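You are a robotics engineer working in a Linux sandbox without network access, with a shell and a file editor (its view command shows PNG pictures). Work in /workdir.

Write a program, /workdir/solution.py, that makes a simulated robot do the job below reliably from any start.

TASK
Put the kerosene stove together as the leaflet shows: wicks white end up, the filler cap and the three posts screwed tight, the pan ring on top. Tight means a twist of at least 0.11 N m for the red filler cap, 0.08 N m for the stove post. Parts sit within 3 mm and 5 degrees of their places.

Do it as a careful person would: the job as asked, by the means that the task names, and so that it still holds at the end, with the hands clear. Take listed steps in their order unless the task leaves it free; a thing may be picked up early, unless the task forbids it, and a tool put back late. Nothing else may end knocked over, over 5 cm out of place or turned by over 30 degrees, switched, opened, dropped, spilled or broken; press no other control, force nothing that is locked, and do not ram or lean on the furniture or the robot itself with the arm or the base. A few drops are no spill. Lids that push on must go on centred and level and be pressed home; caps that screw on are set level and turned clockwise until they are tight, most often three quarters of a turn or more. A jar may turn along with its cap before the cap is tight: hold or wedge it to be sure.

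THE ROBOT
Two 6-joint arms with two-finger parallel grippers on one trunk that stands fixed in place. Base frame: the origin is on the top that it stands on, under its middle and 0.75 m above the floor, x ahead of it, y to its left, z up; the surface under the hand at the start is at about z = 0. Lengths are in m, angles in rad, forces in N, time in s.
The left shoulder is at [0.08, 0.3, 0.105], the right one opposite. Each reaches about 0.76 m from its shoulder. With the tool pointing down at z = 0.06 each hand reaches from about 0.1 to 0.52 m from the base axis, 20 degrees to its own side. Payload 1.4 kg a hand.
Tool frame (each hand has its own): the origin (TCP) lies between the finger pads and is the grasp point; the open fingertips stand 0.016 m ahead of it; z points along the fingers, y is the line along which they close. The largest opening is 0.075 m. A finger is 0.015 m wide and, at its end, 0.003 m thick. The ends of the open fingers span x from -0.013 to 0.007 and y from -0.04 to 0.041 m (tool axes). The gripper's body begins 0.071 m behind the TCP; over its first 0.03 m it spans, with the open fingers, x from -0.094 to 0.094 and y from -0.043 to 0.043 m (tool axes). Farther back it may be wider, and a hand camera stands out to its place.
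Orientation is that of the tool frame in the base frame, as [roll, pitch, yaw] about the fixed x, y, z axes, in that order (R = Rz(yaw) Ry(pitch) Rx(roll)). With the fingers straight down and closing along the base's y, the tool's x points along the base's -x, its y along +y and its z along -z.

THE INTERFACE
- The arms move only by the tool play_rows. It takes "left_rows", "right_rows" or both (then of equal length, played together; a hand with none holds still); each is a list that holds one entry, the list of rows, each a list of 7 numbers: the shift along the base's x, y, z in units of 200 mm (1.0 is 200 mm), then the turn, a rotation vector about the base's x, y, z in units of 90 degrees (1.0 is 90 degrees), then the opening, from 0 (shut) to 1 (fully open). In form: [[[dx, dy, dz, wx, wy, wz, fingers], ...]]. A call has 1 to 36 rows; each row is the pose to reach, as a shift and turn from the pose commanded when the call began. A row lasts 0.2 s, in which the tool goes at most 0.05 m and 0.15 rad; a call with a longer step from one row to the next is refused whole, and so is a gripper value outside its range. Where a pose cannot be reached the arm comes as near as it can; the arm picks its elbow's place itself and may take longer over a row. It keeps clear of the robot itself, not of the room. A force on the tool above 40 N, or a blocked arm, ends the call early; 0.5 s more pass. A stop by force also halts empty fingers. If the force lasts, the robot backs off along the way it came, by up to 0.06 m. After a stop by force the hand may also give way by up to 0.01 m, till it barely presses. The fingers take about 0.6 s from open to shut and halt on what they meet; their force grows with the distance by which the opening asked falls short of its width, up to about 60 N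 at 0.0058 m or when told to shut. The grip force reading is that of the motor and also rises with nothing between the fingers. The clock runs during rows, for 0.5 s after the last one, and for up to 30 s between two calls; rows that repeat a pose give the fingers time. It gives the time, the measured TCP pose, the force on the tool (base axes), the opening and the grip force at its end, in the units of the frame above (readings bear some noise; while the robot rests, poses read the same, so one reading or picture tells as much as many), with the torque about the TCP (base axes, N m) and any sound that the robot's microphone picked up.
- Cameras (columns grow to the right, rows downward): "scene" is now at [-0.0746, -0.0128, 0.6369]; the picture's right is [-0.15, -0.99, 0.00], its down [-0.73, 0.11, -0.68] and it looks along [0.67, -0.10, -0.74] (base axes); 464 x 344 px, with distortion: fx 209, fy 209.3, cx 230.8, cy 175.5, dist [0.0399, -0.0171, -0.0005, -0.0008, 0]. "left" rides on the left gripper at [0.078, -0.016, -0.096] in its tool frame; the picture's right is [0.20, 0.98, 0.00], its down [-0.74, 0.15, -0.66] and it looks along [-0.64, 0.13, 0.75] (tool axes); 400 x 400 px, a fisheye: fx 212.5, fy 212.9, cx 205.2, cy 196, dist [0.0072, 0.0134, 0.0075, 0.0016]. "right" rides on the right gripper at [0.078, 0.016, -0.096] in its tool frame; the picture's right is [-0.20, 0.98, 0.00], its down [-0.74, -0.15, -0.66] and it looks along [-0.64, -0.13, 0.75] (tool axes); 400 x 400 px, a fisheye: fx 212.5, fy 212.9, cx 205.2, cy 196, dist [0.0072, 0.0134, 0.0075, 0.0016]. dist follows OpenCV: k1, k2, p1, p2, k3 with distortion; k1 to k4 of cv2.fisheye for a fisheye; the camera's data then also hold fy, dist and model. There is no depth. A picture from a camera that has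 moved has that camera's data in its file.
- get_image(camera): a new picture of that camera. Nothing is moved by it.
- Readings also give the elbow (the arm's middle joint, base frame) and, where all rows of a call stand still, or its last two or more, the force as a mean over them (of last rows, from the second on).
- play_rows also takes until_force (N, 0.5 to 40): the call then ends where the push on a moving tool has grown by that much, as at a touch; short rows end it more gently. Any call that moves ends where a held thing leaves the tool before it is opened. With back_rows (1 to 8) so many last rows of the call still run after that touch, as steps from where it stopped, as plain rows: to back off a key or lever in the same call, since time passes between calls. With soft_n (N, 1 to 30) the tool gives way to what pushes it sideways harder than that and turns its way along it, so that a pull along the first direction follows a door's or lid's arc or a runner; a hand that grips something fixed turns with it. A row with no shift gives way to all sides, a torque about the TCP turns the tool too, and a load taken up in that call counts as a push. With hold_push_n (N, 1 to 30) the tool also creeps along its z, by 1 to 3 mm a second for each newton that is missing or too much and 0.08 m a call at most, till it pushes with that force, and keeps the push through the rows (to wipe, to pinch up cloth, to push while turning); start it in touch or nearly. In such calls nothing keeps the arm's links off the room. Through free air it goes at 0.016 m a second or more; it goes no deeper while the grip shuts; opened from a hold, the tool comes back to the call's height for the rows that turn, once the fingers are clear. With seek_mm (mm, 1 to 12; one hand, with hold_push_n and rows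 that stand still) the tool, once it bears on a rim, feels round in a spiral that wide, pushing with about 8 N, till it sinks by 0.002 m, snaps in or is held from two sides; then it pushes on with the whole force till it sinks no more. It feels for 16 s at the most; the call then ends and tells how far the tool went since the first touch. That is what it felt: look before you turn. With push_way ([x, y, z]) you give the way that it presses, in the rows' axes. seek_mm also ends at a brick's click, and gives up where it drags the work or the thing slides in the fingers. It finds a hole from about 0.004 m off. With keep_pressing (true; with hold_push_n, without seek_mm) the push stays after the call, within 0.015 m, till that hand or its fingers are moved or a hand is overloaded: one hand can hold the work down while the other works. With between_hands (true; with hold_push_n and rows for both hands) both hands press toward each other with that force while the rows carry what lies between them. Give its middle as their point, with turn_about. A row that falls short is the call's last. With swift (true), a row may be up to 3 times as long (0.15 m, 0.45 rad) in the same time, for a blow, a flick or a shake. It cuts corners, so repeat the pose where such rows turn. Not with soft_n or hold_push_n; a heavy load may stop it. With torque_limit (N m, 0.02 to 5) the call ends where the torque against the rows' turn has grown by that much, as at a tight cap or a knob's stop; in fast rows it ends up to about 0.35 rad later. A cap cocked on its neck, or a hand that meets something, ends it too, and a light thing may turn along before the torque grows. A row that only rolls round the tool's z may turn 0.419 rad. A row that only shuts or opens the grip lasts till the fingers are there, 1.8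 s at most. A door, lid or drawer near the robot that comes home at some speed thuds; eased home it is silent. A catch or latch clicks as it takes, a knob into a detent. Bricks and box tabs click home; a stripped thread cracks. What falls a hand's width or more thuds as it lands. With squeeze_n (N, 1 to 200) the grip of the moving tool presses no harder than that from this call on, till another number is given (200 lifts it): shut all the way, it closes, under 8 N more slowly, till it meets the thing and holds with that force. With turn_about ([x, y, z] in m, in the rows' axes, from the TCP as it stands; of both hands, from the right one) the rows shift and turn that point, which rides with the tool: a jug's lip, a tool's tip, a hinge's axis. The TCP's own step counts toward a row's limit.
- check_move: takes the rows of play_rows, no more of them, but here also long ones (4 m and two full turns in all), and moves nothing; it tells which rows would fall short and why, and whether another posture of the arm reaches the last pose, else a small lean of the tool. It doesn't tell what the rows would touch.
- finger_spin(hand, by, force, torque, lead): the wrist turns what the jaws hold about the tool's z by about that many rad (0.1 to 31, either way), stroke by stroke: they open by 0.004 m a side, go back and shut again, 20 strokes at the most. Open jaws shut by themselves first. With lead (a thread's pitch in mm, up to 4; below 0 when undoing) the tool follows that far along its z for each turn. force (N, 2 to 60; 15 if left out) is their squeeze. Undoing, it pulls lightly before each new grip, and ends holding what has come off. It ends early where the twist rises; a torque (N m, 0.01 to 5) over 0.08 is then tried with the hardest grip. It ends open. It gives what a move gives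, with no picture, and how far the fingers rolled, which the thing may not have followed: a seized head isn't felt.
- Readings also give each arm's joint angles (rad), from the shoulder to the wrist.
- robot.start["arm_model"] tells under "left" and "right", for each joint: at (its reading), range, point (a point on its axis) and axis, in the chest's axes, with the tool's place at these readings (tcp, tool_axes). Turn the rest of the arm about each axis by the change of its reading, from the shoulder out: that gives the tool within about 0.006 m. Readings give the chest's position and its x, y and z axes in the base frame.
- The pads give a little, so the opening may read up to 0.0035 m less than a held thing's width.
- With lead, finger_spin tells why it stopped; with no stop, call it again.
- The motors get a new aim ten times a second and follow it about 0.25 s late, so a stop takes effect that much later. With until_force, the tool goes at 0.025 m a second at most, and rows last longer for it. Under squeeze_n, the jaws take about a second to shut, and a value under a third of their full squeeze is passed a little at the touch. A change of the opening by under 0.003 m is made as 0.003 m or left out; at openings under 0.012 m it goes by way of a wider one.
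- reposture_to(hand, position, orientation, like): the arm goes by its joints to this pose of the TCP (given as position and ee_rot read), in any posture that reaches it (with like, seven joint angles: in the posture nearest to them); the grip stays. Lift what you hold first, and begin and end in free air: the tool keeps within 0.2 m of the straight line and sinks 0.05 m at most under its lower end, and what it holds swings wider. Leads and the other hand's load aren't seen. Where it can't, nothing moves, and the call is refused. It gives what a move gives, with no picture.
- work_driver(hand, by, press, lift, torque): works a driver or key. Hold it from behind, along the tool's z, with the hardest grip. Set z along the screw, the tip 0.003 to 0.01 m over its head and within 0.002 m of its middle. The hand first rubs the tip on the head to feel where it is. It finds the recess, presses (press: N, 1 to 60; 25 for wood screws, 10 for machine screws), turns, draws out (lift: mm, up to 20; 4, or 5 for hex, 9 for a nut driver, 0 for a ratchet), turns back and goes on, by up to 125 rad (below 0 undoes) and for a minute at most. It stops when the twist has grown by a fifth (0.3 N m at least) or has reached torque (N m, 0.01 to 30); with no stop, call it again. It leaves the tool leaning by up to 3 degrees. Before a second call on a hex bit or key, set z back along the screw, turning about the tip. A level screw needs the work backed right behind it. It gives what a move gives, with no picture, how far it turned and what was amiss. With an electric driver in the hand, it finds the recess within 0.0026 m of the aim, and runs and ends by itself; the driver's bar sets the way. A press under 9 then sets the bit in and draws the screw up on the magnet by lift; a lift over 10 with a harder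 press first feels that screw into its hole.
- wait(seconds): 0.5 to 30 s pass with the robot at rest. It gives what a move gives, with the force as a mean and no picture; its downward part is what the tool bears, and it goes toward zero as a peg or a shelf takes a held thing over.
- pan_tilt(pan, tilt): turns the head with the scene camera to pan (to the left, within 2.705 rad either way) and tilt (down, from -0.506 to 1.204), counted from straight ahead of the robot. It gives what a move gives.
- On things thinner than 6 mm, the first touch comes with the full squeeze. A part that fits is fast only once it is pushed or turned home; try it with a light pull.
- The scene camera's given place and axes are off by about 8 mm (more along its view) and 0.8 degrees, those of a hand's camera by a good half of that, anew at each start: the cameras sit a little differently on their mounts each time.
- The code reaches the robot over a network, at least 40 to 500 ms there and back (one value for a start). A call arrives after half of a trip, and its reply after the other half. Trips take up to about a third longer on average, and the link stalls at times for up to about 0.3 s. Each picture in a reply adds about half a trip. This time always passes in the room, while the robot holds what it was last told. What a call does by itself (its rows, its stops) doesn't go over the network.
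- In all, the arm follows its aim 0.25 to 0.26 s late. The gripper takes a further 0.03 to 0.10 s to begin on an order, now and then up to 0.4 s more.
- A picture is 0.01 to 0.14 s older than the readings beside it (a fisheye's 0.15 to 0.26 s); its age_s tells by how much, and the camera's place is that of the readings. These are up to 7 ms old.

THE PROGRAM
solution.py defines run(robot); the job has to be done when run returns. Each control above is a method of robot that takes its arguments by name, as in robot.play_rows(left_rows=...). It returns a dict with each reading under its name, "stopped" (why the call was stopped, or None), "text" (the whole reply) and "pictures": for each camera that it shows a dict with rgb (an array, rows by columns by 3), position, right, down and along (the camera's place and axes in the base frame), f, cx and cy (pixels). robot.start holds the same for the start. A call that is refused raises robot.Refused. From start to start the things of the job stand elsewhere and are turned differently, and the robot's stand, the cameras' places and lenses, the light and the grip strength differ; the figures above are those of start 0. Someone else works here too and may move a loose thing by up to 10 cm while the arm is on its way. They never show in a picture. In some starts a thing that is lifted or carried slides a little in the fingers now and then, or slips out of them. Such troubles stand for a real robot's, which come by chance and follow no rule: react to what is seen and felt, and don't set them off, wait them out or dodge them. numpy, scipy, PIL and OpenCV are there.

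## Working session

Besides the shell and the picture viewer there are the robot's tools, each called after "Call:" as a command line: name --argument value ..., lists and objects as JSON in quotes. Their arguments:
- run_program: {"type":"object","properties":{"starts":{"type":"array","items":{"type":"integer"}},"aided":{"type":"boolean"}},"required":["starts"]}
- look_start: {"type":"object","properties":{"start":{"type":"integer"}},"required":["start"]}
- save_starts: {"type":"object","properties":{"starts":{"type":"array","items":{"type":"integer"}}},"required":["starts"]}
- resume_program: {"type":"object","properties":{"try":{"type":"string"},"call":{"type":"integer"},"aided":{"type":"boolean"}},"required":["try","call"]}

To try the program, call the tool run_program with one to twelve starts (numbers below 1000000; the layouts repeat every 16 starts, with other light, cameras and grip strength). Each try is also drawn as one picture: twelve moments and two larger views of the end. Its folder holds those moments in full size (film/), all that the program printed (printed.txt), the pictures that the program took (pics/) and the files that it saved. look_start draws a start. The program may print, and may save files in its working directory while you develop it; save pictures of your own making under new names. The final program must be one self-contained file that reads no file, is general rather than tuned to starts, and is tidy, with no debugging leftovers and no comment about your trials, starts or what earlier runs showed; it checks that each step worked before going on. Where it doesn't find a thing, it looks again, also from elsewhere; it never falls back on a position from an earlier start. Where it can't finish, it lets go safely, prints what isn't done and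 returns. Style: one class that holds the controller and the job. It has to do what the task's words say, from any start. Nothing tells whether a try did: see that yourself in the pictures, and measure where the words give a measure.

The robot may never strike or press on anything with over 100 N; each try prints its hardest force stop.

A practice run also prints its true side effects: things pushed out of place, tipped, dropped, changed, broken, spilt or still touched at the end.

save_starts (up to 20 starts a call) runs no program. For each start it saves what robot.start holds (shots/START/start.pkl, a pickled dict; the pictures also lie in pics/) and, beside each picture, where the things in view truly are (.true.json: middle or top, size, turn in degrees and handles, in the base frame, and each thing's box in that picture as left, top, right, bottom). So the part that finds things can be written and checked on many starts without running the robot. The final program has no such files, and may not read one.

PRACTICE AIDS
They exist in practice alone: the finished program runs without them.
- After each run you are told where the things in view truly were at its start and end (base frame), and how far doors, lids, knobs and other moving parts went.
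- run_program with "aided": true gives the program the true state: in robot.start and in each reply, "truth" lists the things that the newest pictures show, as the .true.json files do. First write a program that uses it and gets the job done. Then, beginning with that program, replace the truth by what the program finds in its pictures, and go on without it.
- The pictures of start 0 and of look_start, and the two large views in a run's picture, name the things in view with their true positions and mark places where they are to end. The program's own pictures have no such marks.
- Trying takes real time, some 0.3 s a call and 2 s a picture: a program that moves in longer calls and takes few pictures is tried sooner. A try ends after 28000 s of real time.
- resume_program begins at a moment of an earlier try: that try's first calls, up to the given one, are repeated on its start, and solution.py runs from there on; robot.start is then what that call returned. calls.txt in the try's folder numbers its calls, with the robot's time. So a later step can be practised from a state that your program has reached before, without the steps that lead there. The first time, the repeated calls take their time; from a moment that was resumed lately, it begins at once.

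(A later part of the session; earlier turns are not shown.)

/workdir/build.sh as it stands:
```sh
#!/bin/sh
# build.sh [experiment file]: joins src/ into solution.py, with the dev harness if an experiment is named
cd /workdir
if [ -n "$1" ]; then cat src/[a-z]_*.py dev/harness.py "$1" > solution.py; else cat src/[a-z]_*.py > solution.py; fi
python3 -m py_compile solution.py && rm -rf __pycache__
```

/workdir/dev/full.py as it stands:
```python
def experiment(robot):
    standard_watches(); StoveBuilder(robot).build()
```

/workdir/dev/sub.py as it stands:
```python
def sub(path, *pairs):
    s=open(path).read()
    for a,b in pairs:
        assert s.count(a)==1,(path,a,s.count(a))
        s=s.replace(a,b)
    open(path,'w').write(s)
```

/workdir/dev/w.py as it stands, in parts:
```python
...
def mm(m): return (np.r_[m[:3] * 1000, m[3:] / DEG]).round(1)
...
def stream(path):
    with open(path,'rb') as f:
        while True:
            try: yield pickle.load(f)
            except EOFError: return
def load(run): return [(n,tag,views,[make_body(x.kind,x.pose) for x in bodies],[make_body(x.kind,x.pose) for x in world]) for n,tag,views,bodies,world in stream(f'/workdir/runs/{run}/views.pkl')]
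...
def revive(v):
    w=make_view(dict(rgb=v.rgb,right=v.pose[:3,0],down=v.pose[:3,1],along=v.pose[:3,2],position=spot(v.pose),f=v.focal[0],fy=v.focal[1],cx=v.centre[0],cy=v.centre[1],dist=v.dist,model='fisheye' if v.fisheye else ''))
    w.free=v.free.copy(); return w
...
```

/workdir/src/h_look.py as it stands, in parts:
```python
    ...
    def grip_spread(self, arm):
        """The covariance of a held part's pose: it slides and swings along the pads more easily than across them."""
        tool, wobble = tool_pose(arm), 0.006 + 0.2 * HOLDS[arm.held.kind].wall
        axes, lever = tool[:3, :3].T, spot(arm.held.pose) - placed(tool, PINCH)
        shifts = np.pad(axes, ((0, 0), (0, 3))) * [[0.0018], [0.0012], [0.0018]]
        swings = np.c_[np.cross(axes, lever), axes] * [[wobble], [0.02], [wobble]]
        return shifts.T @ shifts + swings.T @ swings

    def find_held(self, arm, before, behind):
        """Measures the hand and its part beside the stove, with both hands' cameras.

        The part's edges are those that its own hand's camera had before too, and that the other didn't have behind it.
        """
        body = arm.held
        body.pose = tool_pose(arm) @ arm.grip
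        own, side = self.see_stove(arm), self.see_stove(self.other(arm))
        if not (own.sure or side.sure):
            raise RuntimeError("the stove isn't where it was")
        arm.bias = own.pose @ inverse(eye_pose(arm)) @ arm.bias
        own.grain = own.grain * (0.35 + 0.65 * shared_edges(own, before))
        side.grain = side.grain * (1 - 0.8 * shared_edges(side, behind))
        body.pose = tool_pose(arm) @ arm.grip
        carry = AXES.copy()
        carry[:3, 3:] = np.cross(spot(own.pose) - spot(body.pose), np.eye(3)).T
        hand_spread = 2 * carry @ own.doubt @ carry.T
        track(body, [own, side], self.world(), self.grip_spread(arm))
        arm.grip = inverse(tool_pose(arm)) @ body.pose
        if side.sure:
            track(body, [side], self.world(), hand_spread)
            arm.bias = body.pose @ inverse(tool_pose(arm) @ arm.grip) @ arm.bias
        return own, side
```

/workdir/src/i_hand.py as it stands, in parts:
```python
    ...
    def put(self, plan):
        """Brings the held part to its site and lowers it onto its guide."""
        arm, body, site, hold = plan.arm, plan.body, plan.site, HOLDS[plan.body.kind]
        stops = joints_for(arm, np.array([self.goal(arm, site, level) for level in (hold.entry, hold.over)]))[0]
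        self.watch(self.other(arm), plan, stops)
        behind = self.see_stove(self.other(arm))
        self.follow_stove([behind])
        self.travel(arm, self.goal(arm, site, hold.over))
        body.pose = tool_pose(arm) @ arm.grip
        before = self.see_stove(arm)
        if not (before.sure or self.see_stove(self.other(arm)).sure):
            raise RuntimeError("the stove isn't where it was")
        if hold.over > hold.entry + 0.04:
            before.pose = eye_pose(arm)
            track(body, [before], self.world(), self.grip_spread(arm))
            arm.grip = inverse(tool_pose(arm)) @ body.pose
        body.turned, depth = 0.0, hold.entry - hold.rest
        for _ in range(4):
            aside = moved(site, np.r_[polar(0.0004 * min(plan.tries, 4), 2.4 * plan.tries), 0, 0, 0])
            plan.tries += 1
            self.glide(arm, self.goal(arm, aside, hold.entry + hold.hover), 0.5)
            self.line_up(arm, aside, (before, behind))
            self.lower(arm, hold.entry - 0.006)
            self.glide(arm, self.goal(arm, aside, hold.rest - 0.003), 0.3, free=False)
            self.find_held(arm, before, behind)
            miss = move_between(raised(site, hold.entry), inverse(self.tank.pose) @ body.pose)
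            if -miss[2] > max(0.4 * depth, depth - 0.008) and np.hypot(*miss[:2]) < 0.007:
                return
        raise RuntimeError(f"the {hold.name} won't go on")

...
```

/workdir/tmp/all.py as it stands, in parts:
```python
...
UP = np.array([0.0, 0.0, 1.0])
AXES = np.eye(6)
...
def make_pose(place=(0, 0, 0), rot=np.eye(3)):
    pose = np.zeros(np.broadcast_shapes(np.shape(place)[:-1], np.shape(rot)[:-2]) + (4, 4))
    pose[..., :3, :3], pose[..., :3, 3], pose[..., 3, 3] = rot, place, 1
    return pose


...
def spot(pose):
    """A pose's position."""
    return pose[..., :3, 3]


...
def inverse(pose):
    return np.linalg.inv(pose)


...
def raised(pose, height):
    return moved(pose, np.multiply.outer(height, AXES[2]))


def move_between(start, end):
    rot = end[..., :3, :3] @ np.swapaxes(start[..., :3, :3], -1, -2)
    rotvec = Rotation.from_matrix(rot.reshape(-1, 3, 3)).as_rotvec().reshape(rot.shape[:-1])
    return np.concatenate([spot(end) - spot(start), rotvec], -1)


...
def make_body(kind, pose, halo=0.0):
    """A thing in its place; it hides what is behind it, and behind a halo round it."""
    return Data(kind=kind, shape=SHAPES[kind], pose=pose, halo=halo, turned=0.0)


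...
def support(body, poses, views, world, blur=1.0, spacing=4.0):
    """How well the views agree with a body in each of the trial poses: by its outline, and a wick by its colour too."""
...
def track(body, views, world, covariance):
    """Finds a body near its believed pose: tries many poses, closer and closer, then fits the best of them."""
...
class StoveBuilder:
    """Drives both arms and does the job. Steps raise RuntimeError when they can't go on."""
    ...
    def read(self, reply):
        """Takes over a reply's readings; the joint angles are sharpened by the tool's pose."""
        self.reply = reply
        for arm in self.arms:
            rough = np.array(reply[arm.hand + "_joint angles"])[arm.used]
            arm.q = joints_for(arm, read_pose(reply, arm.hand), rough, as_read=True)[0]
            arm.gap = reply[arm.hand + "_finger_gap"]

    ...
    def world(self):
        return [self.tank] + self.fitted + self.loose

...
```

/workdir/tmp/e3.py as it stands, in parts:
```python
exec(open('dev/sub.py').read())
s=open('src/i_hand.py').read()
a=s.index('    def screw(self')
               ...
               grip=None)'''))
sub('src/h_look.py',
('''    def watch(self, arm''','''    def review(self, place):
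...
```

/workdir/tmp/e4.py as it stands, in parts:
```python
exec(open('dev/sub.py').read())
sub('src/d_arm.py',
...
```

View /workdir/tmp/a.png

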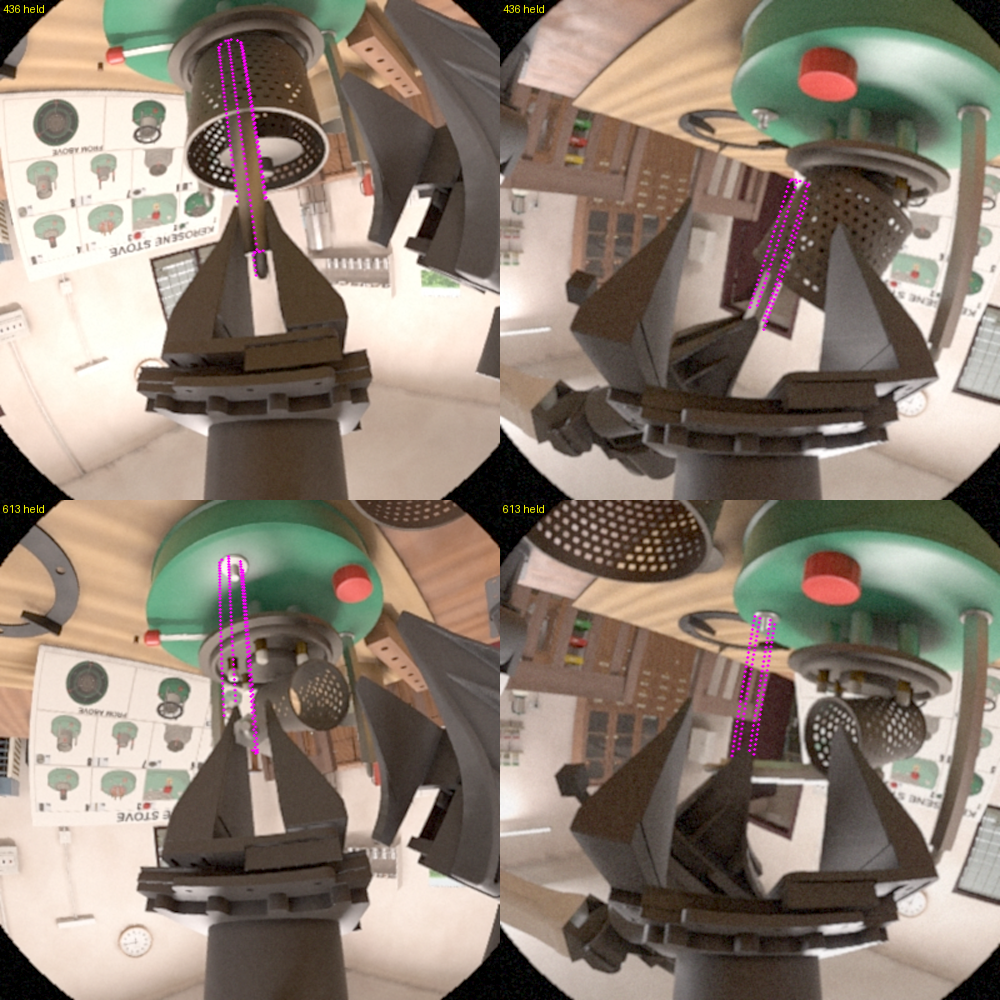

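```bash
cd /workdir && python3 - <<'EOF'
exec(open('dev/sub.py').read())
sub('src/h_look.py',
("""    def find_held(self, arm, before, behind):
""","""    def find_grip(self, arm, views):
        \"\"\"Measures how the held part sits in the fingers, also if it has slid far down between them.\"\"\"
        body, slides = arm.held, np.arange(0, 0.028, 0.0005)
        body.pose = tool_pose(arm) @ arm.grip
        track(body, views, self.world(), self.grip_spread(arm))
        trials, far = body.pose @ make_pose(-np.outer(slides, UP)), slides > 0.004
        best = (support(body, trials, views, self.world(), spacing=2) - 12 * far).argmax()
        if far[best]:
            body.pose = trials[best]
            track(body, views, self.world(), self.grip_spread(arm))
        arm.grip = inverse(tool_pose(arm)) @ body.pose

    def find_held(self, arm, before, behind):
"""),
("""        body.pose = tool_pose(arm) @ arm.grip
        carry = AXES.copy()
        carry[:3, 3:] = np.cross(spot(own.pose) - spot(body.pose), np.eye(3)).T
        hand_spread = 2 * carry @ own.doubt @ carry.T
        track(body, [own, side], self.world(), self.grip_spread(arm))
        arm.grip = inverse(tool_pose(arm)) @ body.pose
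""","""        carry = AXES.copy()
        carry[:3, 3:] = np.cross(spot(own.pose) - spot(tool_pose(arm) @ arm.grip), np.eye(3)).T
        hand_spread = 2 * carry @ own.doubt @ carry.T
        self.find_grip(arm, [own, side])
"""))
sub('src/i_hand.py',
("""            track(body, [before], self.world(), self.grip_spread(arm))
            arm.grip = inverse(tool_pose(arm)) @ body.pose
""","""            self.find_grip(arm, [before])
"""),
("""            self.find_held(arm, before, behind)
            miss = move_between(raised(site, hold.entry), inverse(self.tank.pose) @ body.pose)
            if -miss[2] > max(0.4 * depth, depth - 0.008) and np.hypot(*miss[:2]) < 0.007:
""","""            side = self.find_held(arm, before, behind)[1]
            miss = move_between(raised(site, hold.entry), inverse(self.tank.pose) @ body.pose)
            seen = not hold.thread or side.matched + 3 > 0.4 * side.visible
            if seen and -miss[2] > max(0.4 * depth, depth - 0.008) and np.hypot(*miss[:2]) < 0.007:
"""))
EOF
cat > dev/g58.py <<'EOF'
# g58.py TAG RUN...: find_grip on saved problems, as they were and believed too high
exec(open('/workdir/dev/w.py').read())
cv2.setNumThreads(1)
def full(v):
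    w=revive(v); w.grain=v.grain.astype(np.float32); w.pose=v.pose; return w
out=[]
for run in sys.argv[2:]:
    for i,p in enumerate(stream(f'/workdir/tmp/held_{run}.pkl')):
        V=[full(v) for v in p['views']]; W=[make_body(*x) for x in p['world']]; r=dict(run=run,call=p['call'],kind=p['kind'],n=p['n'])
        tool_pose=lambda arm:p['tool']
        for up,views in ((0,V),(0.5,V[:1]),(9,V),(18,V)):
            if up and p['n']: continue
            if up==.5 and p['kind'] not in('wide','shield'): continue
            b=StoveBuilder.__new__(StoveBuilder); b.world=lambda:W
            arm=Data(held=make_body(p['kind'],p['believed']),grip=inverse(p['tool'])@raised(p['believed'],int(up)/1000))
            P=[v.pose for v in V]; b.find_grip(arm,views)
            for v,q in zip(V,P): v.pose=q
            r[up]=mm(move_between(p['found'],arm.held.pose))
        out.append(r)
pickle.dump(out,open(f'/workdir/tmp/g58_{sys.argv[1]}.pkl','wb'))
EOF
(OMP_NUM_THREADS=1 timeout 560 python3 dev/g58.py a 027_start11{2,3,4,5,6,7} &  OMP_NUM_THREADS=1 timeout 560 python3 dev/g58.py b 027_start1{18,19,24,25,26}; wait); cat > dev/g59.py <<'EOF'
import pickle,glob,numpy as np
np.set_printoptions(suppress=True,linewidth=200,precision=1)
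R=[r for f in glob.glob('/workdir/tmp/g58_*.pkl') for r in pickle.load(open(f,'rb'))]
for kind in ('cap','wick','narrow','wide','spreader','post','shield','ring'):
    print(kind,*[f"{u}: {sum(np.abs(r[u][:3]).max()>2.5 for r in X)}/{len(X)}" for u in (0,.5,9,18) for X in [[r for r in R if r['kind']==kind and u in r]]])
for r in R:
    for u in (0,.5,9,18):
        if u in r and np.abs(r[u][:3]).max()>2.5 and (u<1 or r['kind']!='wick'): print(r['run'],r['call'],r['kind'],u,r[u])
EOF
python3 dev/g59.py
```

```text
cap 0: 0/34 0.5: 0/0 9: 1/11 18: 0/11
wick 0: 0/224 0.5: 0/0 9: 23/66 18: 16/66
narrow 0: 0/27 0.5: 0/0 9: 0/11 18: 0/11
wide 0: 0/27 0.5: 0/11 9: 1/11 18: 0/11
spreader 0: 0/32 0.5: 0/0 9: 0/11 18: 1/11
post 0: 4/126 0.5: 0/0 9: 4/34 18: 1/34
shield 0: 0/30 0.5: 1/10 9: 1/10 18: 0/10
ring 0: 0/35 0.5: 0/0 9: 0/10 18: 2/10
027_start118 473 post 9 [-0.   0.   7.2  0.   0.1  0. ]
027_start118 642 ring 18 [ 0.2 -3.9 42.4 -3.5  3.6 -0.1]
027_start119 51 cap 9 [ 6.6  1.4 13.1 -0.1 -0.6 -0. ]
027_start124 590 shield 0.5 [ 5.2 -6.4  0.9 -0.4 -0.6 -1.8]
027_start126 318 wide 9 [-3.4 -5.2  3.4 -3.7  1.9  0.2]
027_start126 339 spreader 18 [ -6.6 -15.1   8.3  -2.4   0.2   0. ]
027_start112 650 ring 18 [ 3.1 -0.3 -1.   0.2 -0.2  0.6]
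027_start113 590 shield 9 [-0.6  1.5  6.1  1.4 -0.3  0.1]
027_start114 329 post 9 [0.  0.  6.9 0.1 0.1 0. ]
027_start114 493 post 9 [-0.  -0.   6.2  0.1  0.1  0. ]
027_start117 429 post 0 [ -0.7   0.6 -20.6  -0.    0.    0.2]
027_start117 429 post 9 [ -0.7   0.6 -20.5  -0.    0.    0.2]
027_start117 429 post 18 [-0.4  0.2 -9.7 -0.   0.   0.2]
027_start117 436 post 0 [  0.3   0.5 -17.1   0.   -0.    0.2]
027_start117 442 post 0 [ -1.6   2.3 -19.8   0.8   0.8   0.2]
027_start117 445 post 0 [ -0.4   0.9 -17.3  -0.    0.    0.1]
```

```bash
cd /workdir && for r in 013 015 016 026 027; do echo "$r: $(ls -d runs/${r}_* | wc -l) tries"; grep -H "slipped\|lost its grip\|missed\|held up\|no clear way\|won't\|Stopped" runs/${r}_*/printed.txt | sed 's/runs.//; s/.printed.txt//' | uniq -c | cut -c1-130; done; ./build.sh dev/full.py && python3 dev/t_fake.py 1 2>&1 | tail -8 | cut -c1-200
```

```text
013: 12 tries
      5 013_start16:the wick won't go on
      1 013_start16:Stopped: the wick can't be fitted. Not fitted: wick, wick, wick, wick, wick, narrow sleeve, wide sleeve, flame
      5 013_start18:the wick won't go on
      1 013_start18:Stopped: the wick can't be fitted. Not fitted: wick, wick, wick, wick, narrow sleeve, wide sleeve, flame sprea
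      1 013_start19:the post won't go on
      2 013_start20:the wick won't go on
      1 013_start20:the left hand missed the wick
      1 013_start20:Stopped: the wick can't be fitted. Not fitted: wick, wick, wick, wick, narrow sleeve, wide sleeve, flame sprea
      1 013_start22:the wick won't go on
      1 013_start22:the left hand missed the wick
      1 013_start22:the wick won't go on
      2 013_start22:the right hand missed the wick
      1 013_start22:Stopped: the wick can't be fitted. Not fitted: wick, wick, wick, narrow sleeve, wide sleeve, flame spreader, p
      5 013_start24:the right hand missed the wick
      1 013_start24:Stopped: the wick can't be fitted. Not fitted: wick, narrow sleeve, wide sleeve, flame spreader, post, post, p
      1 013_start27:the right hand missed the narrow sleeve
      1 013_start27:the heat shield slipped out of the left hand
      5 013_start29:the wick won't go on
      1 013_start29:Stopped: the wick can't be fitted. Not fitted: wick, wick, wick, wick, narrow sleeve, wide sleeve, flame sprea
      1 013_start31:Stopped: row 1 steps farther than a row can; nothing moved. Not fitted: post, post, heat shield, pan ring
015: 12 tries
      1 015_start32:the pan ring slipped out of the right hand
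      2 015_start35:the pan ring won't go on
      1 015_start36:Stopped: the post can't be fitted. Not fitted: post, post, post, heat shield, pan ring
      1 015_start38:the post won't go on
      1 015_start41:the heat shield slipped out of the left hand
      1 015_start41:Stopped: the heat shield can't be fitted. Not fitted: heat shield, pan ring
      2 015_start43:the right hand finds no clear way
      1 015_start43:Stopped: the post can't be fitted. Not fitted: post, heat shield, pan ring
      3 015_start44:the right hand has lost its grip on the post
      1 015_start44:Stopped: the post can't be fitted. Not fitted: post, heat shield, pan ring
016: 12 tries
      2 016_start56:the left hand has lost its grip on the filler cap
      1 016_start56:Stopped: the filler cap can't be fitted. Not fitted: filler cap, wick, wick, wick, wick, wick, wick, narrow sl
      1 016_start60:the post won't go on
026: 12 tries
      2 026_start100:the pan ring slipped out of the right hand
      1 026_start101:the right hand has lost its grip on the post
      1 026_start101:Stopped: the post can't be fitted. Not fitted: post, heat shield, pan ring.
      1 026_start104:the right hand has lost its grip on the filler cap
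      1 026_start105:the pan ring slipped out of the right hand
      1 026_start109:the post won't go on
      1 026_start109:the right hand has lost its grip on the post
027: 12 tries
      2 027_start112:the pan ring slipped out of the right hand
      1 027_start114:the post won't go on
      1 027_start116:the narrow sleeve slipped out of the right hand
      1 027_start117:the wide sleeve slipped out of the right hand
      1 027_start117:the left hand has lost its grip on the post
      2 027_start117:the right hand missed the post
      1 027_start117:Stopped: the post can't be fitted. Not fitted: post, heat shield, pan ring.
      1 027_start127:Stopped: the filler cap can't be fitted. Not fitted: filler cap, wick, wick, wick, wick, wick, wick, narrow s
the filler cap won't get tight
the filler cap won't get tight
the filler cap won't get tight
the filler cap won't get tight
Stopped: the filler cap can't be fitted. Not fitted: filler cap, wick, wick, wick, wick, wick, wick, narrow sleeve, wide sleeve, flame spreader, post, post, post, heat shield, pan ring.
calls 713 pics 55 real 26 cpu 26 MB 217
rows 9476
{'fore-fore': (272, 39), 'fore-wr': (228, 34), 'fore-hand': (209, 39), 'fing-fore': (232, 39), 'wr-wr': (222, 34), 'hand-wr': (138, 39), 'fing-wr': (149, 39), 'hand-hand': (161, 34), 'fing-hand': (144
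```

```bash
cd /workdir && grep -n "moment\|torque" dev/t_fake.py | cut -c1-260
```

```text
(no output)
```

```bash
cd /workdir && cat dev/t_fake.py | cut -c1-240; ls dev/*fake*
```

```text
import sys,os,pickle
n=int(sys.argv[1]); d=f'/workdir/tmp/f/start{n}'; os.makedirs(d,exist_ok=True); os.chdir(d); os.system('rm -f log.txt *.pkl')
exec(compile(open('/workdir/solution.py').read(),'/workdir/solution.py','exec')); exec(open('/workdir/dev/fake.py').read())
def register(view,*a): view.doubt=spread(.001,.002); view.matched=view.visible=100; return True
def track(body,views,*a):
    for x in [body]+views: x.doubt=spread(.001,.002); x.matched=x.visible=100
def certainty(*a): return .9
StoveBuilder.grips=lambda *a:True
StoveBuilder.survey=lambda b,v:known_layout(b)
F=Fake(pickle.load(open(f'/workdir/shots/{n}/start.pkl','rb'))); run(F); print('rows',F.rows)
def segd(a,b,c,d):
    s=np.linspace(0,1,9)[:,None]; return cdist(a+s*(b-a),c+s*(d-c)).min()
def parts(arm,q):
    pose,piv,_=chain(arm,q); cam=placed(pose,np.array([[-0.045,0,-0.064],[-0.045,0,-0.17],[0,0,0.],[0,0,-.07]]))
    return dict(fore=(piv[2],piv[3]),wr=(piv[3],piv[4]),hand=(cam[1],cam[0]),fing=(cam[3],cam[2]))
A={h:make_arm(F.start,h) for h in F.pose}; best={}
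for i,(c,h,P) in enumerate(F.trail):
    A[h].q=joints_for(A[h],P,A[h].q,as_read=True)[0]
    X,Y=[parts(a,a.q) for a in A.values()]
    for k in X:
        for j in Y:
            d=round(1000*segd(*X[k],*Y[j])); key='-'.join(sorted((k,j)))
            if d<best.get(key,(999,))[0]: best[key]=(d,c)
print(best)
dev/fake.py
dev/t_fake.py
```

```bash
cd /workdir && grep -n "moment\|torque" dev/fake.py | cut -c1-300
```

```text
12:        s.o['stopped']='torque' if kw.get('torque_limit') else None
```

```bash
cd /workdir && sed -i "12a\\        s.o['left_moment']=s.o['right_moment']=[0,0,.3]" dev/fake.py && python3 dev/t_fake.py 1 2>&1 | tail -5 | cut -c1-200; awk 'length>120' src/*.py | head
```

```text
The stove is assembled.
calls 482 pics 151 real 43 cpu 50 MB 292
rows 4464
{'fore-fore': (223, 134), 'fore-wr': (182, 140), 'fore-hand': (170, 140), 'fing-fore': (181, 473), 'wr-wr': (172, 119), 'hand-wr': (135, 119), 'fing-wr': (144, 478), 'hand-hand': (94, 280), 'fing-hand
```

```bash
cd /workdir && rm -rf tmp/held_027_start11{2,3,4,5,6,8,9}.pkl tmp/held_027_start12*.pkl; cp -r src old/src_029 && ./build.sh && cp solution.py old/clean_029.py && ./build.sh dev/full.py && df -h /workdir | tail -1
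```

```text
/dev/vda        252G   23G   59G  28% /
```

Call:
run_program --starts '[128,129,130,131,133,136,137,138,139,141,142,143]'

```text
start 128: the program ran to its end; ended at 1580 s after 602 calls; force stops 0; side effects: none; picture: runs/029_start128/film.png
truly, at the start (base frame, m): stove tank middle [0.32, -0.05, 0.064], turned -90.0 degrees; wick tube middle [0.26, 0.12, 0.066], turned -90.0 degrees; wick tube middle [0.26, 0.162, 0.066], turned -90.0 degrees; wick tube middle [0.26, 0.33, 0.066], turned -90.0 degrees; wick tube middle [0.26, 0.204, 0.066], turned -90.0 degrees; wick tube middle [0.26, 0.246, 0.066], turned -90.0 degrees; wide pierced sleeve middle [0.27, -0.405, 0.052], turned 0.0 degrees; wick tube middle [0.26, 0.288, 0.066], turned -90.0 degrees; narrow pierced sleeve middle [0.255, -0.295, 0.052], turned 0.0 degrees; black pan ring middle [0.44, -0.325, 0.02], turned -90.0 degrees; heat shield middle [0.383, 0.27, 0.056], turned 1.0 degrees; flame spreader middle [0.23, -0.215, 0.022], turned 0.0 degrees; red filler cap middle [0.365, 0.135, 0.017], turned 0.0 degrees; stove post middle [0.487, 0.03, 0.085], turned -90.0 degrees; stove post middle [0.487, -0.05, 0.085], turned -90.0 degrees; stove post middle [0.487, -0.13, 0.085], turned -90.0 degrees
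truly, at the end (base frame, m): stove tank middle [0.322, -0.049, 0.064], turned -91.0 degrees; wide pierced sleeve middle [0.323, -0.048, 0.152], turned 65.0 degrees; narrow pierced sleeve middle [0.322, -0.049, 0.152], turned 49.0 degrees; black pan ring middle [0.321, -0.049, 0.222], turned 28.0 degrees; heat shield middle [0.323, -0.049, 0.156], turned -12.0 degrees; flame spreader middle [0.323, -0.049, 0.2], turned 48.0 degrees; red filler cap middle [0.225, -0.047, 0.077], turned -34.0 degrees; stove post middle [0.279, 0.03, 0.149], turned -82.0 degrees; stove post middle [0.276, -0.126, 0.149], turned -110.0 degrees; stove post middle [0.412, -0.051, 0.149], turned -107.0 degrees; kerosene stove board middle [0.465, -0.05, 0.029], turned -90.0 degrees; kerosene stove leaflet middle [0.646, -0.056, 0.142], turned -90.0 degrees
the heat shield isn't where it was
The stove is assembled.
calls 602 pics 191 real 5180 cpu 150 MB 327

start 129: the program ran to its end; ended at 1498 s after 628 calls; force stops 0; side effects: none; picture: runs/029_start129/film.png
truly, at the start (base frame, m): stove tank middle [0.32, 0.0, 0.064], turned -90.0 degrees; wick tube middle [0.26, 0.17, 0.066], turned -90.0 degrees; wick tube middle [0.26, 0.212, 0.066], turned -90.0 degrees; wick tube middle [0.26, 0.38, 0.066], turned -90.0 degrees; wick tube middle [0.26, 0.254, 0.066], turned -90.0 degrees; wick tube middle [0.26, 0.296, 0.066], turned -90.0 degrees; wide pierced sleeve middle [0.27, -0.355, 0.052], turned 0.0 degrees; wick tube middle [0.26, 0.338, 0.066], turned -90.0 degrees; narrow pierced sleeve middle [0.255, -0.245, 0.052], turned 0.0 degrees; black pan ring middle [0.44, -0.275, 0.02], turned -90.0 degrees; heat shield middle [0.385, 0.32, 0.056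], turned 0.0 degrees; flame spreader middle [0.23, -0.165, 0.022], turned 0.0 degrees; red filler cap middle [0.365, 0.185, 0.017], turned 0.0 degrees; stove post middle [0.487, 0.08, 0.085], turned -90.0 degrees; stove post middle [0.487, 0.0, 0.085], turned -90.0 degrees; stove post middle [0.487, -0.08, 0.085], turned -90.0 degrees
truly, at the end (base frame, m): stove tank middle [0.32, -0.001, 0.064], turned -90.0 degrees; wide pierced sleeve middle [0.32, -0.001, 0.152], turned 66.0 degrees; narrow pierced sleeve middle [0.32, 0.0, 0.152], turned 49.0 degrees; black pan ring middle [0.321, 0.0, 0.222], turned -91.0 degrees; heat shield middle [0.32, -0.002, 0.156], turned -19.0 degrees; flame spreader middle [0.321, -0.001, 0.2], turned 29.0 degrees; red filler cap middle [0.223, 0.0, 0.077], turned -19.0 degrees; stove post middle [0.276, 0.077, 0.149], turned -82.0 degrees; stove post middle [0.275, -0.078, 0.149], turned -99.0 degrees; stove post middle [0.41, -0.001, 0.149], turned -109.0 degrees; kerosene stove board middle [0.465, 0.0, 0.029], turned -90.0 degrees
The stove is assembled.
calls 628 pics 187 real 5113 cpu 146 MB 331

start 130: the program ran to its end; ended at 1638 s after 683 calls; force stops 0; side effects: none; picture: runs/029_start130/film.png
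truly, at the start (base frame, m): stove tank middle [0.32, 0.0, 0.064], turned -90.0 degrees; wick tube middle [0.26, 0.17, 0.066], turned -90.0 degrees; wick tube middle [0.26, 0.212, 0.066], turned -90.0 degrees; wick tube middle [0.26, 0.38, 0.066], turned -90.0 degrees; wick tube middle [0.26, 0.254, 0.066], turned -90.0 degrees; wick tube middle [0.26, 0.296, 0.066], turned -90.0 degrees; wide pierced sleeve middle [0.27, -0.355, 0.052], turned 0.0 degrees; wick tube middle [0.26, 0.338, 0.066], turned -90.0 degrees; narrow pierced sleeve middle [0.255, -0.245, 0.052], turned 0.0 degrees; black pan ring middle [0.44, -0.275, 0.02], turned -90.0 degrees; heat shield middle [0.385, 0.32, 0.056], turned 0.0 degrees; flame spreader middle [0.23, -0.165, 0.022], turned 0.0 degrees; red filler cap middle [0.365, 0.185, 0.017], turned 0.0 degrees; stove post middle [0.487, 0.08, 0.085], turned -90.0 degrees; stove post middle [0.487, 0.0, 0.085], turned -90.0 degrees; stove post middle [0.487, -0.08, 0.085], turned -90.0 degrees
truly, at the end (base frame, m): stove tank middle [0.32, -0.001, 0.064], turned -92.0 degrees; wide pierced sleeve middle [0.32, 0.0, 0.152], turned 74.0 degrees; narrow pierced sleeve middle [0.321, -0.002, 0.152], turned 47.0 degrees; black pan ring middle [0.322, -0.001, 0.222], turned -92.0 degrees; heat shield middle [0.32, -0.002, 0.156], turned -19.0 degrees; flame spreader middle [0.321, -0.001, 0.2], turned 30.0 degrees; red filler cap middle [0.223, 0.001, 0.077], turned -22.0 degrees; stove post middle [0.41, -0.004, 0.149], turned -69.0 degrees; stove post middle [0.277, 0.078, 0.149], turned -83.0 degrees; stove post middle [0.273, -0.078, 0.149], turned -100.0 degrees; kerosene stove board middle [0.465, 0.0, 0.029], turned -90.0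 degrees
The stove is assembled.
calls 683 pics 191 real 5287 cpu 147 MB 332

start 131: the program ran to its end; ended at 1622 s after 608 calls; force stops 0; side effects: none; picture: runs/029_start131/film.png
truly, at the start (base frame, m): stove tank middle [0.32, 0.0, 0.064], turned -90.0 degrees; wick tube middle [0.26, 0.17, 0.066], turned -90.0 degrees; wick tube middle [0.26, 0.212, 0.066], turned -90.0 degrees; wick tube middle [0.26, 0.38, 0.066], turned -90.0 degrees; wick tube middle [0.26, 0.254, 0.066], turned -90.0 degrees; wick tube middle [0.26, 0.296, 0.066], turned -90.0 degrees; wide pierced sleeve middle [0.27, -0.355, 0.052], turned 0.0 degrees; wick tube middle [0.26, 0.338, 0.066], turned -90.0 degrees; narrow pierced sleeve middle [0.255, -0.245, 0.052], turned 0.0 degrees; black pan ring middle [0.44, -0.275, 0.02], turned -90.0 degrees; heat shield middle [0.385, 0.32, 0.056], turned 0.0 degrees; flame spreader middle [0.23, -0.165, 0.022], turned 0.0 degrees; red filler cap middle [0.365, 0.185, 0.017], turned 0.0 degrees; stove post middle [0.487, 0.08, 0.085], turned -90.0 degrees; stove post middle [0.487, 0.0, 0.085], turned -90.0 degrees; stove post middle [0.487, -0.08, 0.085], turned -90.0 degrees
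truly, at the end (base frame, m): stove tank middle [0.32, 0.0, 0.064], turned -90.0 degrees; wide pierced sleeve middle [0.319, 0.002, 0.152], turned 78.0 degrees; narrow pierced sleeve middle [0.32, 0.001, 0.152], turned 49.0 degrees; black pan ring middle [0.32, 0.001, 0.222], turned -90.0 degrees; heat shield middle [0.32, 0.0, 0.156], turned -27.0 degrees; flame spreader middle [0.321, 0.001, 0.2], turned 30.0 degrees; red filler cap middle [0.223, 0.001, 0.077], turned -20.0 degrees; stove post middle [0.41, 0.0, 0.149], turned -72.0 degrees; stove post middle [0.275, -0.077, 0.149], turned -78.0 degrees; stove post middle [0.275, 0.079, 0.149], turned -90.0 degrees; kerosene stove board middle [0.465, 0.0, 0.029], turned -90.0 degrees
The stove is assembled.
calls 608 pics 169 real 5469 cpu 137 MB 327

start 133: the program ran to its end; ended at 1844 s after 725 calls; force stops 0; side effects: none; picture: runs/029_start133/film.png
truly, at the start (base frame, m): stove tank middle [0.32, 0.0, 0.064], turned -90.0 degrees; wick tube middle [0.26, 0.17, 0.066], turned -90.0 degrees; wick tube middle [0.26, 0.212, 0.066], turned -90.0 degrees; wick tube middle [0.26, 0.38, 0.066], turned -90.0 degrees; wick tube middle [0.26, 0.254, 0.066], turned -90.0 degrees; wick tube middle [0.26, 0.296, 0.066], turned -90.0 degrees; wide pierced sleeve middle [0.27, -0.355, 0.052], turned 0.0 degrees; wick tube middle [0.26, 0.338, 0.066], turned -90.0 degrees; narrow pierced sleeve middle [0.255, -0.245, 0.052], turned 0.0 degrees; black pan ring middle [0.44, -0.275, 0.02], turned -90.0 degrees; heat shield middle [0.385, 0.32, 0.056], turned 0.0 degrees; flame spreader middle [0.23, -0.165, 0.022], turned 0.0 degrees; red filler cap middle [0.365, 0.185, 0.017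], turned 0.0 degrees; stove post middle [0.487, 0.08, 0.085], turned -90.0 degrees; stove post middle [0.487, 0.0, 0.085], turned -90.0 degrees; stove post middle [0.487, -0.08, 0.085], turned -90.0 degrees
truly, at the end (base frame, m): stove tank middle [0.321, 0.001, 0.064], turned -92.0 degrees; wide pierced sleeve middle [0.322, 0.001, 0.152], turned 86.0 degrees; narrow pierced sleeve middle [0.321, 0.002, 0.152], turned 48.0 degrees; black pan ring middle [0.321, 0.001, 0.222], turned -92.0 degrees; heat shield middle [0.321, 0.001, 0.156], turned -48.0 degrees; flame spreader middle [0.322, 0.001, 0.2], turned 12.0 degrees; red filler cap middle [0.224, 0.004, 0.077], turned -20.0 degrees; stove post middle [0.411, -0.002, 0.149], turned -72.0 degrees; stove post middle [0.279, 0.081, 0.149], turned -82.0 degrees; stove post middle [0.274, -0.075, 0.149], turned -101.0 degrees; kerosene stove board middle [0.465, 0.0, 0.029], turned -90.0 degrees
the post won't go on
The stove is assembled.
calls 725 pics 236 real 5951 cpu 190 MB 349

start 136: the program ran to its end; ended at 1524 s after 590 calls; force stops 0; side effects: none; picture: runs/029_start136/film.png
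truly, at the start (base frame, m): stove tank middle [0.32, -0.05, 0.064], turned -90.0 degrees; wick tube middle [0.26, 0.12, 0.066], turned -90.0 degrees; wick tube middle [0.26, 0.162, 0.066], turned -90.0 degrees; wick tube middle [0.26, 0.33, 0.066], turned -90.0 degrees; wick tube middle [0.26, 0.204, 0.066], turned -90.0 degrees; wick tube middle [0.26, 0.246, 0.066], turned -90.0 degrees; wide pierced sleeve middle [0.27, -0.405, 0.052], turned 0.0 degrees; wick tube middle [0.26, 0.288, 0.066], turned -90.0 degrees; narrow pierced sleeve middle [0.255, -0.295, 0.052], turned 0.0 degrees; black pan ring middle [0.44, -0.325, 0.02], turned -90.0 degrees; heat shield middle [0.384, 0.27, 0.056], turned 0.0 degrees; flame spreader middle [0.23, -0.215, 0.022], turned 0.0 degrees; red filler cap middle [0.365, 0.135, 0.017], turned 0.0 degrees; stove post middle [0.487, 0.03, 0.085], turned -90.0 degrees; stove post middle [0.487, -0.05, 0.085], turned -90.0 degrees; stove post middle [0.487, -0.13, 0.085], turned -90.0 degrees
truly, at the end (base frame, m): stove tank middle [0.321, -0.051, 0.064], turned -90.0 degrees; wick tube middle [0.302, -0.083, 0.099], turned -150.0 degrees; wide pierced sleeve middle [0.32, -0.049, 0.152], turned 73.0 degrees; wick tube middle [0.285, -0.05, 0.099], turned -116.0 degrees; narrow pierced sleeve middle [0.321, -0.05, 0.152], turned 58.0 degrees; black pan ring middle [0.44, -0.325, 0.02], turned -90.0 degrees; heat shield middle [0.384, 0.27, 0.056], turned 0.0 degrees; flame spreader middle [0.321, -0.05, 0.2], turned 38.0 degrees; red filler cap middle [0.224, -0.05, 0.077], turned -35.0 degrees; stove post middle [0.276, 0.027, 0.149], turned -82.0 degrees; stove post middle [0.507, 0.033, 0.016], turned -21.0 degrees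; stove post middle [0.411, -0.052, 0.149], turned -121.0 degrees; kerosene stove board middle [0.465, -0.05, 0.029], turned -90.0 degrees; kerosene stove leaflet middle [0.646, -0.056, 0.142], turned -90.0 degrees
the post slipped out of the right hand
the post isn't where it was
the post isn't where it was
the post isn't where it was
the post isn't where it was
the post isn't where it was
the post isn't where it was
Stopped: the post can't be fitted. Not fitted: post, heat shield, pan ring.
calls 590 pics 209 real 4629 cpu 134 MB 327

start 137: the program ran to its end; ended at 1623 s after 660 calls; force stops 0; side effects: none; picture: runs/029_start137/film.png
truly, at the start (base frame, m): stove tank middle [0.32, 0.0, 0.064], turned -90.0 degrees; wick tube middle [0.26, 0.17, 0.066], turned -90.0 degrees; wick tube middle [0.26, 0.212, 0.066], turned -90.0 degrees; wick tube middle [0.26, 0.38, 0.066], turned -90.0 degrees; wick tube middle [0.26, 0.254, 0.066], turned -90.0 degrees; wick tube middle [0.26, 0.296, 0.066], turned -90.0 degrees; wide pierced sleeve middle [0.27, -0.355, 0.052], turned 0.0 degrees; wick tube middle [0.26, 0.338, 0.066], turned -90.0 degrees; narrow pierced sleeve middle [0.255, -0.245, 0.052], turned 0.0 degrees; black pan ring middle [0.44, -0.275, 0.02], turned -90.0 degrees; heat shield middle [0.385, 0.32, 0.056], turned 0.0 degrees; flame spreader middle [0.23, -0.165, 0.022], turned 0.0 degrees; red filler cap middle [0.365, 0.185, 0.017], turned 0.0 degrees; stove post middle [0.487, 0.08, 0.085], turned -90.0 degrees; stove post middle [0.487, 0.0, 0.085], turned -90.0 degrees; stove post middle [0.487, -0.08, 0.085], turned -90.0 degrees
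truly, at the end (base frame, m): stove tank middle [0.321, 0.005, 0.064], turned -93.0 degrees; wide pierced sleeve middle [0.321, 0.007, 0.152], turned 70.0 degrees; narrow pierced sleeve middle [0.321, 0.004, 0.152], turned 46.0 degrees; black pan ring middle [0.32, 0.005, 0.222], turned -93.0 degrees; heat shield middle [0.321, 0.005, 0.156], turned -19.0 degrees; flame spreader middle [0.321, 0.005, 0.2], turned 27.0 degrees; red filler cap middle [0.224, 0.01, 0.077], turned -23.0 degrees; stove post middle [0.411, 0.0, 0.149], turned -74.0 degrees; stove post middle [0.28, 0.085, 0.149], turned -72.0 degrees; stove post middle [0.272, -0.07, 0.149], turned -102.0 degrees; kerosene stove board middle [0.465, 0.0, 0.029], turned -90.0 degrees
The stove is assembled.
calls 660 pics 191 real 5139 cpu 159 MB 330

start 138: the program ran to its end; ended at 1484 s after 858 calls; force stops 0; side effects: none; picture: runs/029_start138/film.png
truly, at the start (base frame, m): stove tank middle [0.32, 0.0, 0.064], turned -90.0 degrees; wick tube middle [0.26, 0.17, 0.066], turned -90.0 degrees; wick tube middle [0.26, 0.212, 0.066], turned -90.0 degrees; wick tube middle [0.26, 0.38, 0.066], turned -90.0 degrees; wick tube middle [0.26, 0.254, 0.066], turned -90.0 degrees; wick tube middle [0.26, 0.296, 0.066], turned -90.0 degrees; wide pierced sleeve middle [0.27, -0.355, 0.052], turned 0.0 degrees; wick tube middle [0.26, 0.338, 0.066], turned -90.0 degrees; narrow pierced sleeve middle [0.255, -0.245, 0.052], turned 0.0 degrees; black pan ring middle [0.44, -0.275, 0.02], turned -90.0 degrees; heat shield middle [0.385, 0.32, 0.056], turned 0.0 degrees; flame spreader middle [0.23, -0.165, 0.022], turned 0.0 degrees; red filler cap middle [0.365, 0.185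, 0.017], turned 0.0 degrees; stove post middle [0.487, 0.08, 0.085], turned -90.0 degrees; stove post middle [0.487, 0.0, 0.085], turned -90.0 degrees; stove post middle [0.487, -0.08, 0.085], turned -90.0 degrees
truly, at the end (base frame, m): stove tank middle [0.32, -0.001, 0.064], turned -90.0 degrees; wick tube middle [0.302, -0.033, 0.099], turned -168.0 degrees; wick tube middle [0.339, -0.032, 0.099], turned -165.0 degrees; wick tube middle [0.339, 0.03, 0.099], turned -180.0 degrees; wick tube middle [0.283, -0.001, 0.099], turned -105.0 degrees; wide pierced sleeve middle [0.27, -0.355, 0.052], turned 0.0 degrees; wick tube middle [0.356, 0.0, 0.099], turned -131.0 degrees; narrow pierced sleeve middle [0.255, -0.245, 0.052], turned 0.0 degrees; black pan ring middle [0.44, -0.275, 0.02], turned -90.0 degrees; heat shield middle [0.386, 0.32, 0.056], turned 0.0 degrees; flame spreader middle [0.23, -0.165, 0.022], turned 0.0 degrees; red filler cap middle [0.223, -0.002, 0.077], turned -17.0 degrees; stove post middle [0.487, 0.08, 0.085], turned -90.0 degrees; stove post middle [0.487, 0.0, 0.085], turned -90.0 degrees; stove post middle [0.487, -0.08, 0.085], turned -90.0 degrees; kerosene stove board middle [0.465, 0.0, 0.029], turned -90.0 degrees
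the wick isn't at its site
the wick isn't at its site
the wick isn't where it was
the wick won't go on
the wick isn't at its site
the wick isn't where it was
no wick is to be found
the wick isn't at its site
no wick is to be found
no wick is to be found
the wick isn't at its site
no wick is to be found
no wick is to be found
the wick isn't at its site
no wick is to be found
Stopped: the wick can't be fitted. Not fitted: wick, narrow sleeve, wide sleeve, flame spreader, post, post, post, heat shield, pan ring.
calls 858 pics 303 real 4837 cpu 137 MB 416

start 139: the program ran to its end; ended at 1658 s after 631 calls; force stops 0; side effects: none; picture: runs/029_start139/film.png
truly, at the start (base frame, m): stove tank middle [0.27, 0.0, 0.064], turned -90.0 degrees; wick tube middle [0.21, 0.17, 0.066], turned -90.0 degrees; wick tube middle [0.21, 0.212, 0.066], turned -90.0 degrees; wick tube middle [0.21, 0.254, 0.066], turned -90.0 degrees; wick tube middle [0.21, 0.296, 0.066], turned -90.0 degrees; wide pierced sleeve middle [0.22, -0.355, 0.052], turned 0.0 degrees; wick tube middle [0.21, 0.338, 0.066], turned -90.0 degrees; narrow pierced sleeve middle [0.205, -0.245, 0.052], turned 0.0 degrees; black pan ring middle [0.39, -0.275, 0.02], turned -90.0 degrees; heat shield middle [0.335, 0.32, 0.056], turned 0.0 degrees; flame spreader middle [0.18, -0.165, 0.022], turned 0.0 degrees; red filler cap middle [0.315, 0.185, 0.017], turned 0.0 degrees; stove post middle [0.437, 0.08, 0.085], turned -90.0 degrees; stove post middle [0.437, 0.0, 0.085], turned -90.0 degrees; stove post middle [0.437, -0.08, 0.085], turned -90.0 degrees; kerosene stove board middle [0.415, 0.0, 0.029], turned -90.0 degrees
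truly, at the end (base frame, m): stove tank middle [0.27, 0.004, 0.064], turned -91.0 degrees; wide pierced sleeve middle [0.27, 0.003, 0.152], turned 43.0 degrees; narrow pierced sleeve middle [0.271, 0.004, 0.152], turned 70.0 degrees; black pan ring middle [0.271, 0.005, 0.222], turned -91.0 degrees; heat shield middle [0.269, 0.004, 0.156], turned -51.0 degrees; flame spreader middle [0.271, 0.004, 0.2], turned 49.0 degrees; red filler cap middle [0.173, 0.006, 0.077], turned -17.0 degrees; stove post middle [0.36, 0.003, 0.149], turned -81.0 degrees; stove post middle [0.223, -0.073, 0.149], turned -100.0 degrees; stove post middle [0.226, 0.083, 0.149], turned -91.0 degrees; kerosene stove board middle [0.415, 0.0, 0.029], turned -90.0 degrees; kerosene stove leaflet middle [0.596, -0.006, 0.142], turned -90.0 degrees
The stove is assembled.
calls 631 pics 186 real 5364 cpu 142 MB 325

start 141: the program ran to its end; ended at 1657 s after 620 calls; force stops 0; side effects: none; picture: runs/029_start141/film.png
truly, at the start (base frame, m): stove tank middle [0.32, 0.0, 0.064], turned -90.0 degrees; wick tube middle [0.26, 0.17, 0.066], turned -90.0 degrees; wick tube middle [0.26, 0.212, 0.066], turned -90.0 degrees; wick tube middle [0.26, 0.38, 0.066], turned -90.0 degrees; wick tube middle [0.26, 0.254, 0.066], turned -90.0 degrees; wick tube middle [0.26, 0.296, 0.066], turned -90.0 degrees; wide pierced sleeve middle [0.27, -0.355, 0.052], turned 0.0 degrees; wick tube middle [0.26, 0.338, 0.066], turned -90.0 degrees; narrow pierced sleeve middle [0.255, -0.245, 0.052], turned 0.0 degrees; black pan ring middle [0.44, -0.275, 0.02], turned -90.0 degrees; heat shield middle [0.385, 0.32, 0.056], turned 0.0 degrees; flame spreader middle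 [0.23, -0.165, 0.022], turned 0.0 degrees; red filler cap middle [0.365, 0.185, 0.017], turned 0.0 degrees; stove post middle [0.487, 0.08, 0.085], turned -90.0 degrees; stove post middle [0.487, 0.0, 0.085], turned -90.0 degrees; stove post middle [0.487, -0.08, 0.085], turned -90.0 degrees
truly, at the end (base frame, m): stove tank middle [0.32, 0.002, 0.064], turned -90.0 degrees; wide pierced sleeve middle [0.321, 0.002, 0.152], turned 76.0 degrees; narrow pierced sleeve middle [0.321, 0.001, 0.152], turned 61.0 degrees; black pan ring middle [0.32, 0.002, 0.222], turned -90.0 degrees; heat shield middle [0.32, 0.001, 0.156], turned -39.0 degrees; flame spreader middle [0.322, 0.002, 0.2], turned 19.0 degrees; red filler cap middle [0.223, 0.003, 0.077], turned -21.0 degrees; stove post middle [0.276, 0.08, 0.149], turned -72.0 degrees; stove post middle [0.275, -0.076, 0.149], turned -109.0 degrees; stove post middle [0.41, 0.001, 0.149], turned -111.0 degrees; kerosene stove board middle [0.465, 0.0, 0.029], turned -90.0 degrees; kerosene stove leaflet middle [0.646, -0.006, 0.142], turned -90.0 degrees
The stove is assembled.
calls 620 pics 179 real 5472 cpu 143 MB 334

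start 142: the program ran to its end; ended at 1559 s after 592 calls; force stops 0; side effects: none; picture: runs/029_start142/film.png
truly, at the start (base frame, m): stove tank middle [0.32, 0.0, 0.064], turned -90.0 degrees; wick tube middle [0.26, 0.17, 0.066], turned -90.0 degrees; wick tube middle [0.26, 0.212, 0.066], turned -90.0 degrees; wick tube middle [0.26, 0.38, 0.066], turned -90.0 degrees; wick tube middle [0.26, 0.254, 0.066], turned -90.0 degrees; wick tube middle [0.26, 0.296, 0.066], turned -90.0 degrees; wide pierced sleeve middle [0.27, -0.355, 0.052], turned 0.0 degrees; wick tube middle [0.26, 0.338, 0.066], turned -90.0 degrees; narrow pierced sleeve middle [0.255, -0.245, 0.052], turned 0.0 degrees; black pan ring middle [0.44, -0.275, 0.02], turned -90.0 degrees; heat shield middle [0.385, 0.32, 0.056], turned 0.0 degrees; flame spreader middle [0.23, -0.165, 0.022], turned 0.0 degrees; red filler cap middle [0.365, 0.185, 0.017], turned 0.0 degrees; stove post middle [0.487, 0.08, 0.085], turned -90.0 degrees; stove post middle [0.487, 0.0, 0.085], turned -90.0 degrees; stove post middle [0.487, -0.08, 0.085], turned -90.0 degrees
truly, at the end (base frame, m): stove tank middle [0.323, 0.001, 0.064], turned -92.0 degrees; wide pierced sleeve middle [0.323, 0.0, 0.152], turned 42.0 degrees; narrow pierced sleeve middle [0.323, 0.001, 0.152], turned 48.0 degrees; black pan ring middle [0.321, 0.002, 0.222], turned -91.0 degrees; heat shield middle [0.323, 0.001, 0.156], turned -25.0 degrees; flame spreader middle [0.323, 0.002, 0.2], turned 39.0 degrees; red filler cap middle [0.226, 0.004, 0.077], turned -21.0 degrees; stove post middle [0.413, -0.001, 0.149], turned -73.0 degrees; stove post middle [0.28, 0.081, 0.149], turned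 -82.0 degrees; stove post middle [0.276, -0.075, 0.149], turned -101.0 degrees; kerosene stove board middle [0.465, 0.0, 0.029], turned -90.0 degrees
The stove is assembled.
calls 592 pics 178 real 5073 cpu 143 MB 331

start 143: the program ran to its end; ended at 1617 s after 625 calls; force stops 0; side effects: none; picture: runs/029_start143/film.png
truly, at the start (base frame, m): stove tank middle [0.27, 0.0, 0.064], turned -90.0 degrees; wick tube middle [0.21, 0.17, 0.066], turned -90.0 degrees; wick tube middle [0.21, 0.212, 0.066], turned -90.0 degrees; wick tube middle [0.21, 0.254, 0.066], turned -90.0 degrees; wick tube middle [0.21, 0.296, 0.066], turned -90.0 degrees; wide pierced sleeve middle [0.22, -0.355, 0.052], turned 0.0 degrees; wick tube middle [0.21, 0.338, 0.066], turned -90.0 degrees; narrow pierced sleeve middle [0.205, -0.245, 0.052], turned 0.0 degrees; black pan ring middle [0.39, -0.275, 0.02], turned -90.0 degrees; heat shield middle [0.333, 0.32, 0.056], turned 0.0 degrees; flame spreader middle [0.18, -0.165, 0.022], turned 0.0 degrees; red filler cap middle [0.315, 0.185, 0.017], turned 0.0 degrees; stove post middle [0.437, 0.08, 0.085], turned -90.0 degrees; stove post middle [0.437, 0.0, 0.085], turned -90.0 degrees; stove post middle [0.437, -0.08, 0.085], turned -90.0 degrees; kerosene stove board middle [0.415, 0.0, 0.029], turned -90.0 degrees
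truly, at the end (base frame, m): stove tank middle [0.27, 0.003, 0.064], turned -91.0 degrees; wide pierced sleeve middle [0.269, 0.002, 0.152], turned 47.0 degrees; narrow pierced sleeve middle [0.27, 0.003, 0.152], turned 0.0 degrees; black pan ring middle [0.269, 0.003, 0.222], turned -91.0 degrees; heat shield middle [0.271, 0.003, 0.156], turned -91.0 degrees; flame spreader middle [0.269, 0.003, 0.2], turned -52.0 degrees; red filler cap middle [0.173, 0.005, 0.077], turned -50.0 degrees; stove post middle [0.36, 0.001, 0.149], turned -82.0 degrees; stove post middle [0.223, -0.074, 0.149], turned -101.0 degrees; stove post middle [0.226, 0.081, 0.149], turned -80.0 degrees; kerosene stove board middle [0.415, 0.0, 0.029], turned -90.0 degrees; kerosene stove leaflet middle [0.596, -0.006, 0.142], turned -90.0 degrees
The stove is assembled.
calls 625 pics 187 real 5210 cpu 148 MB 326
```

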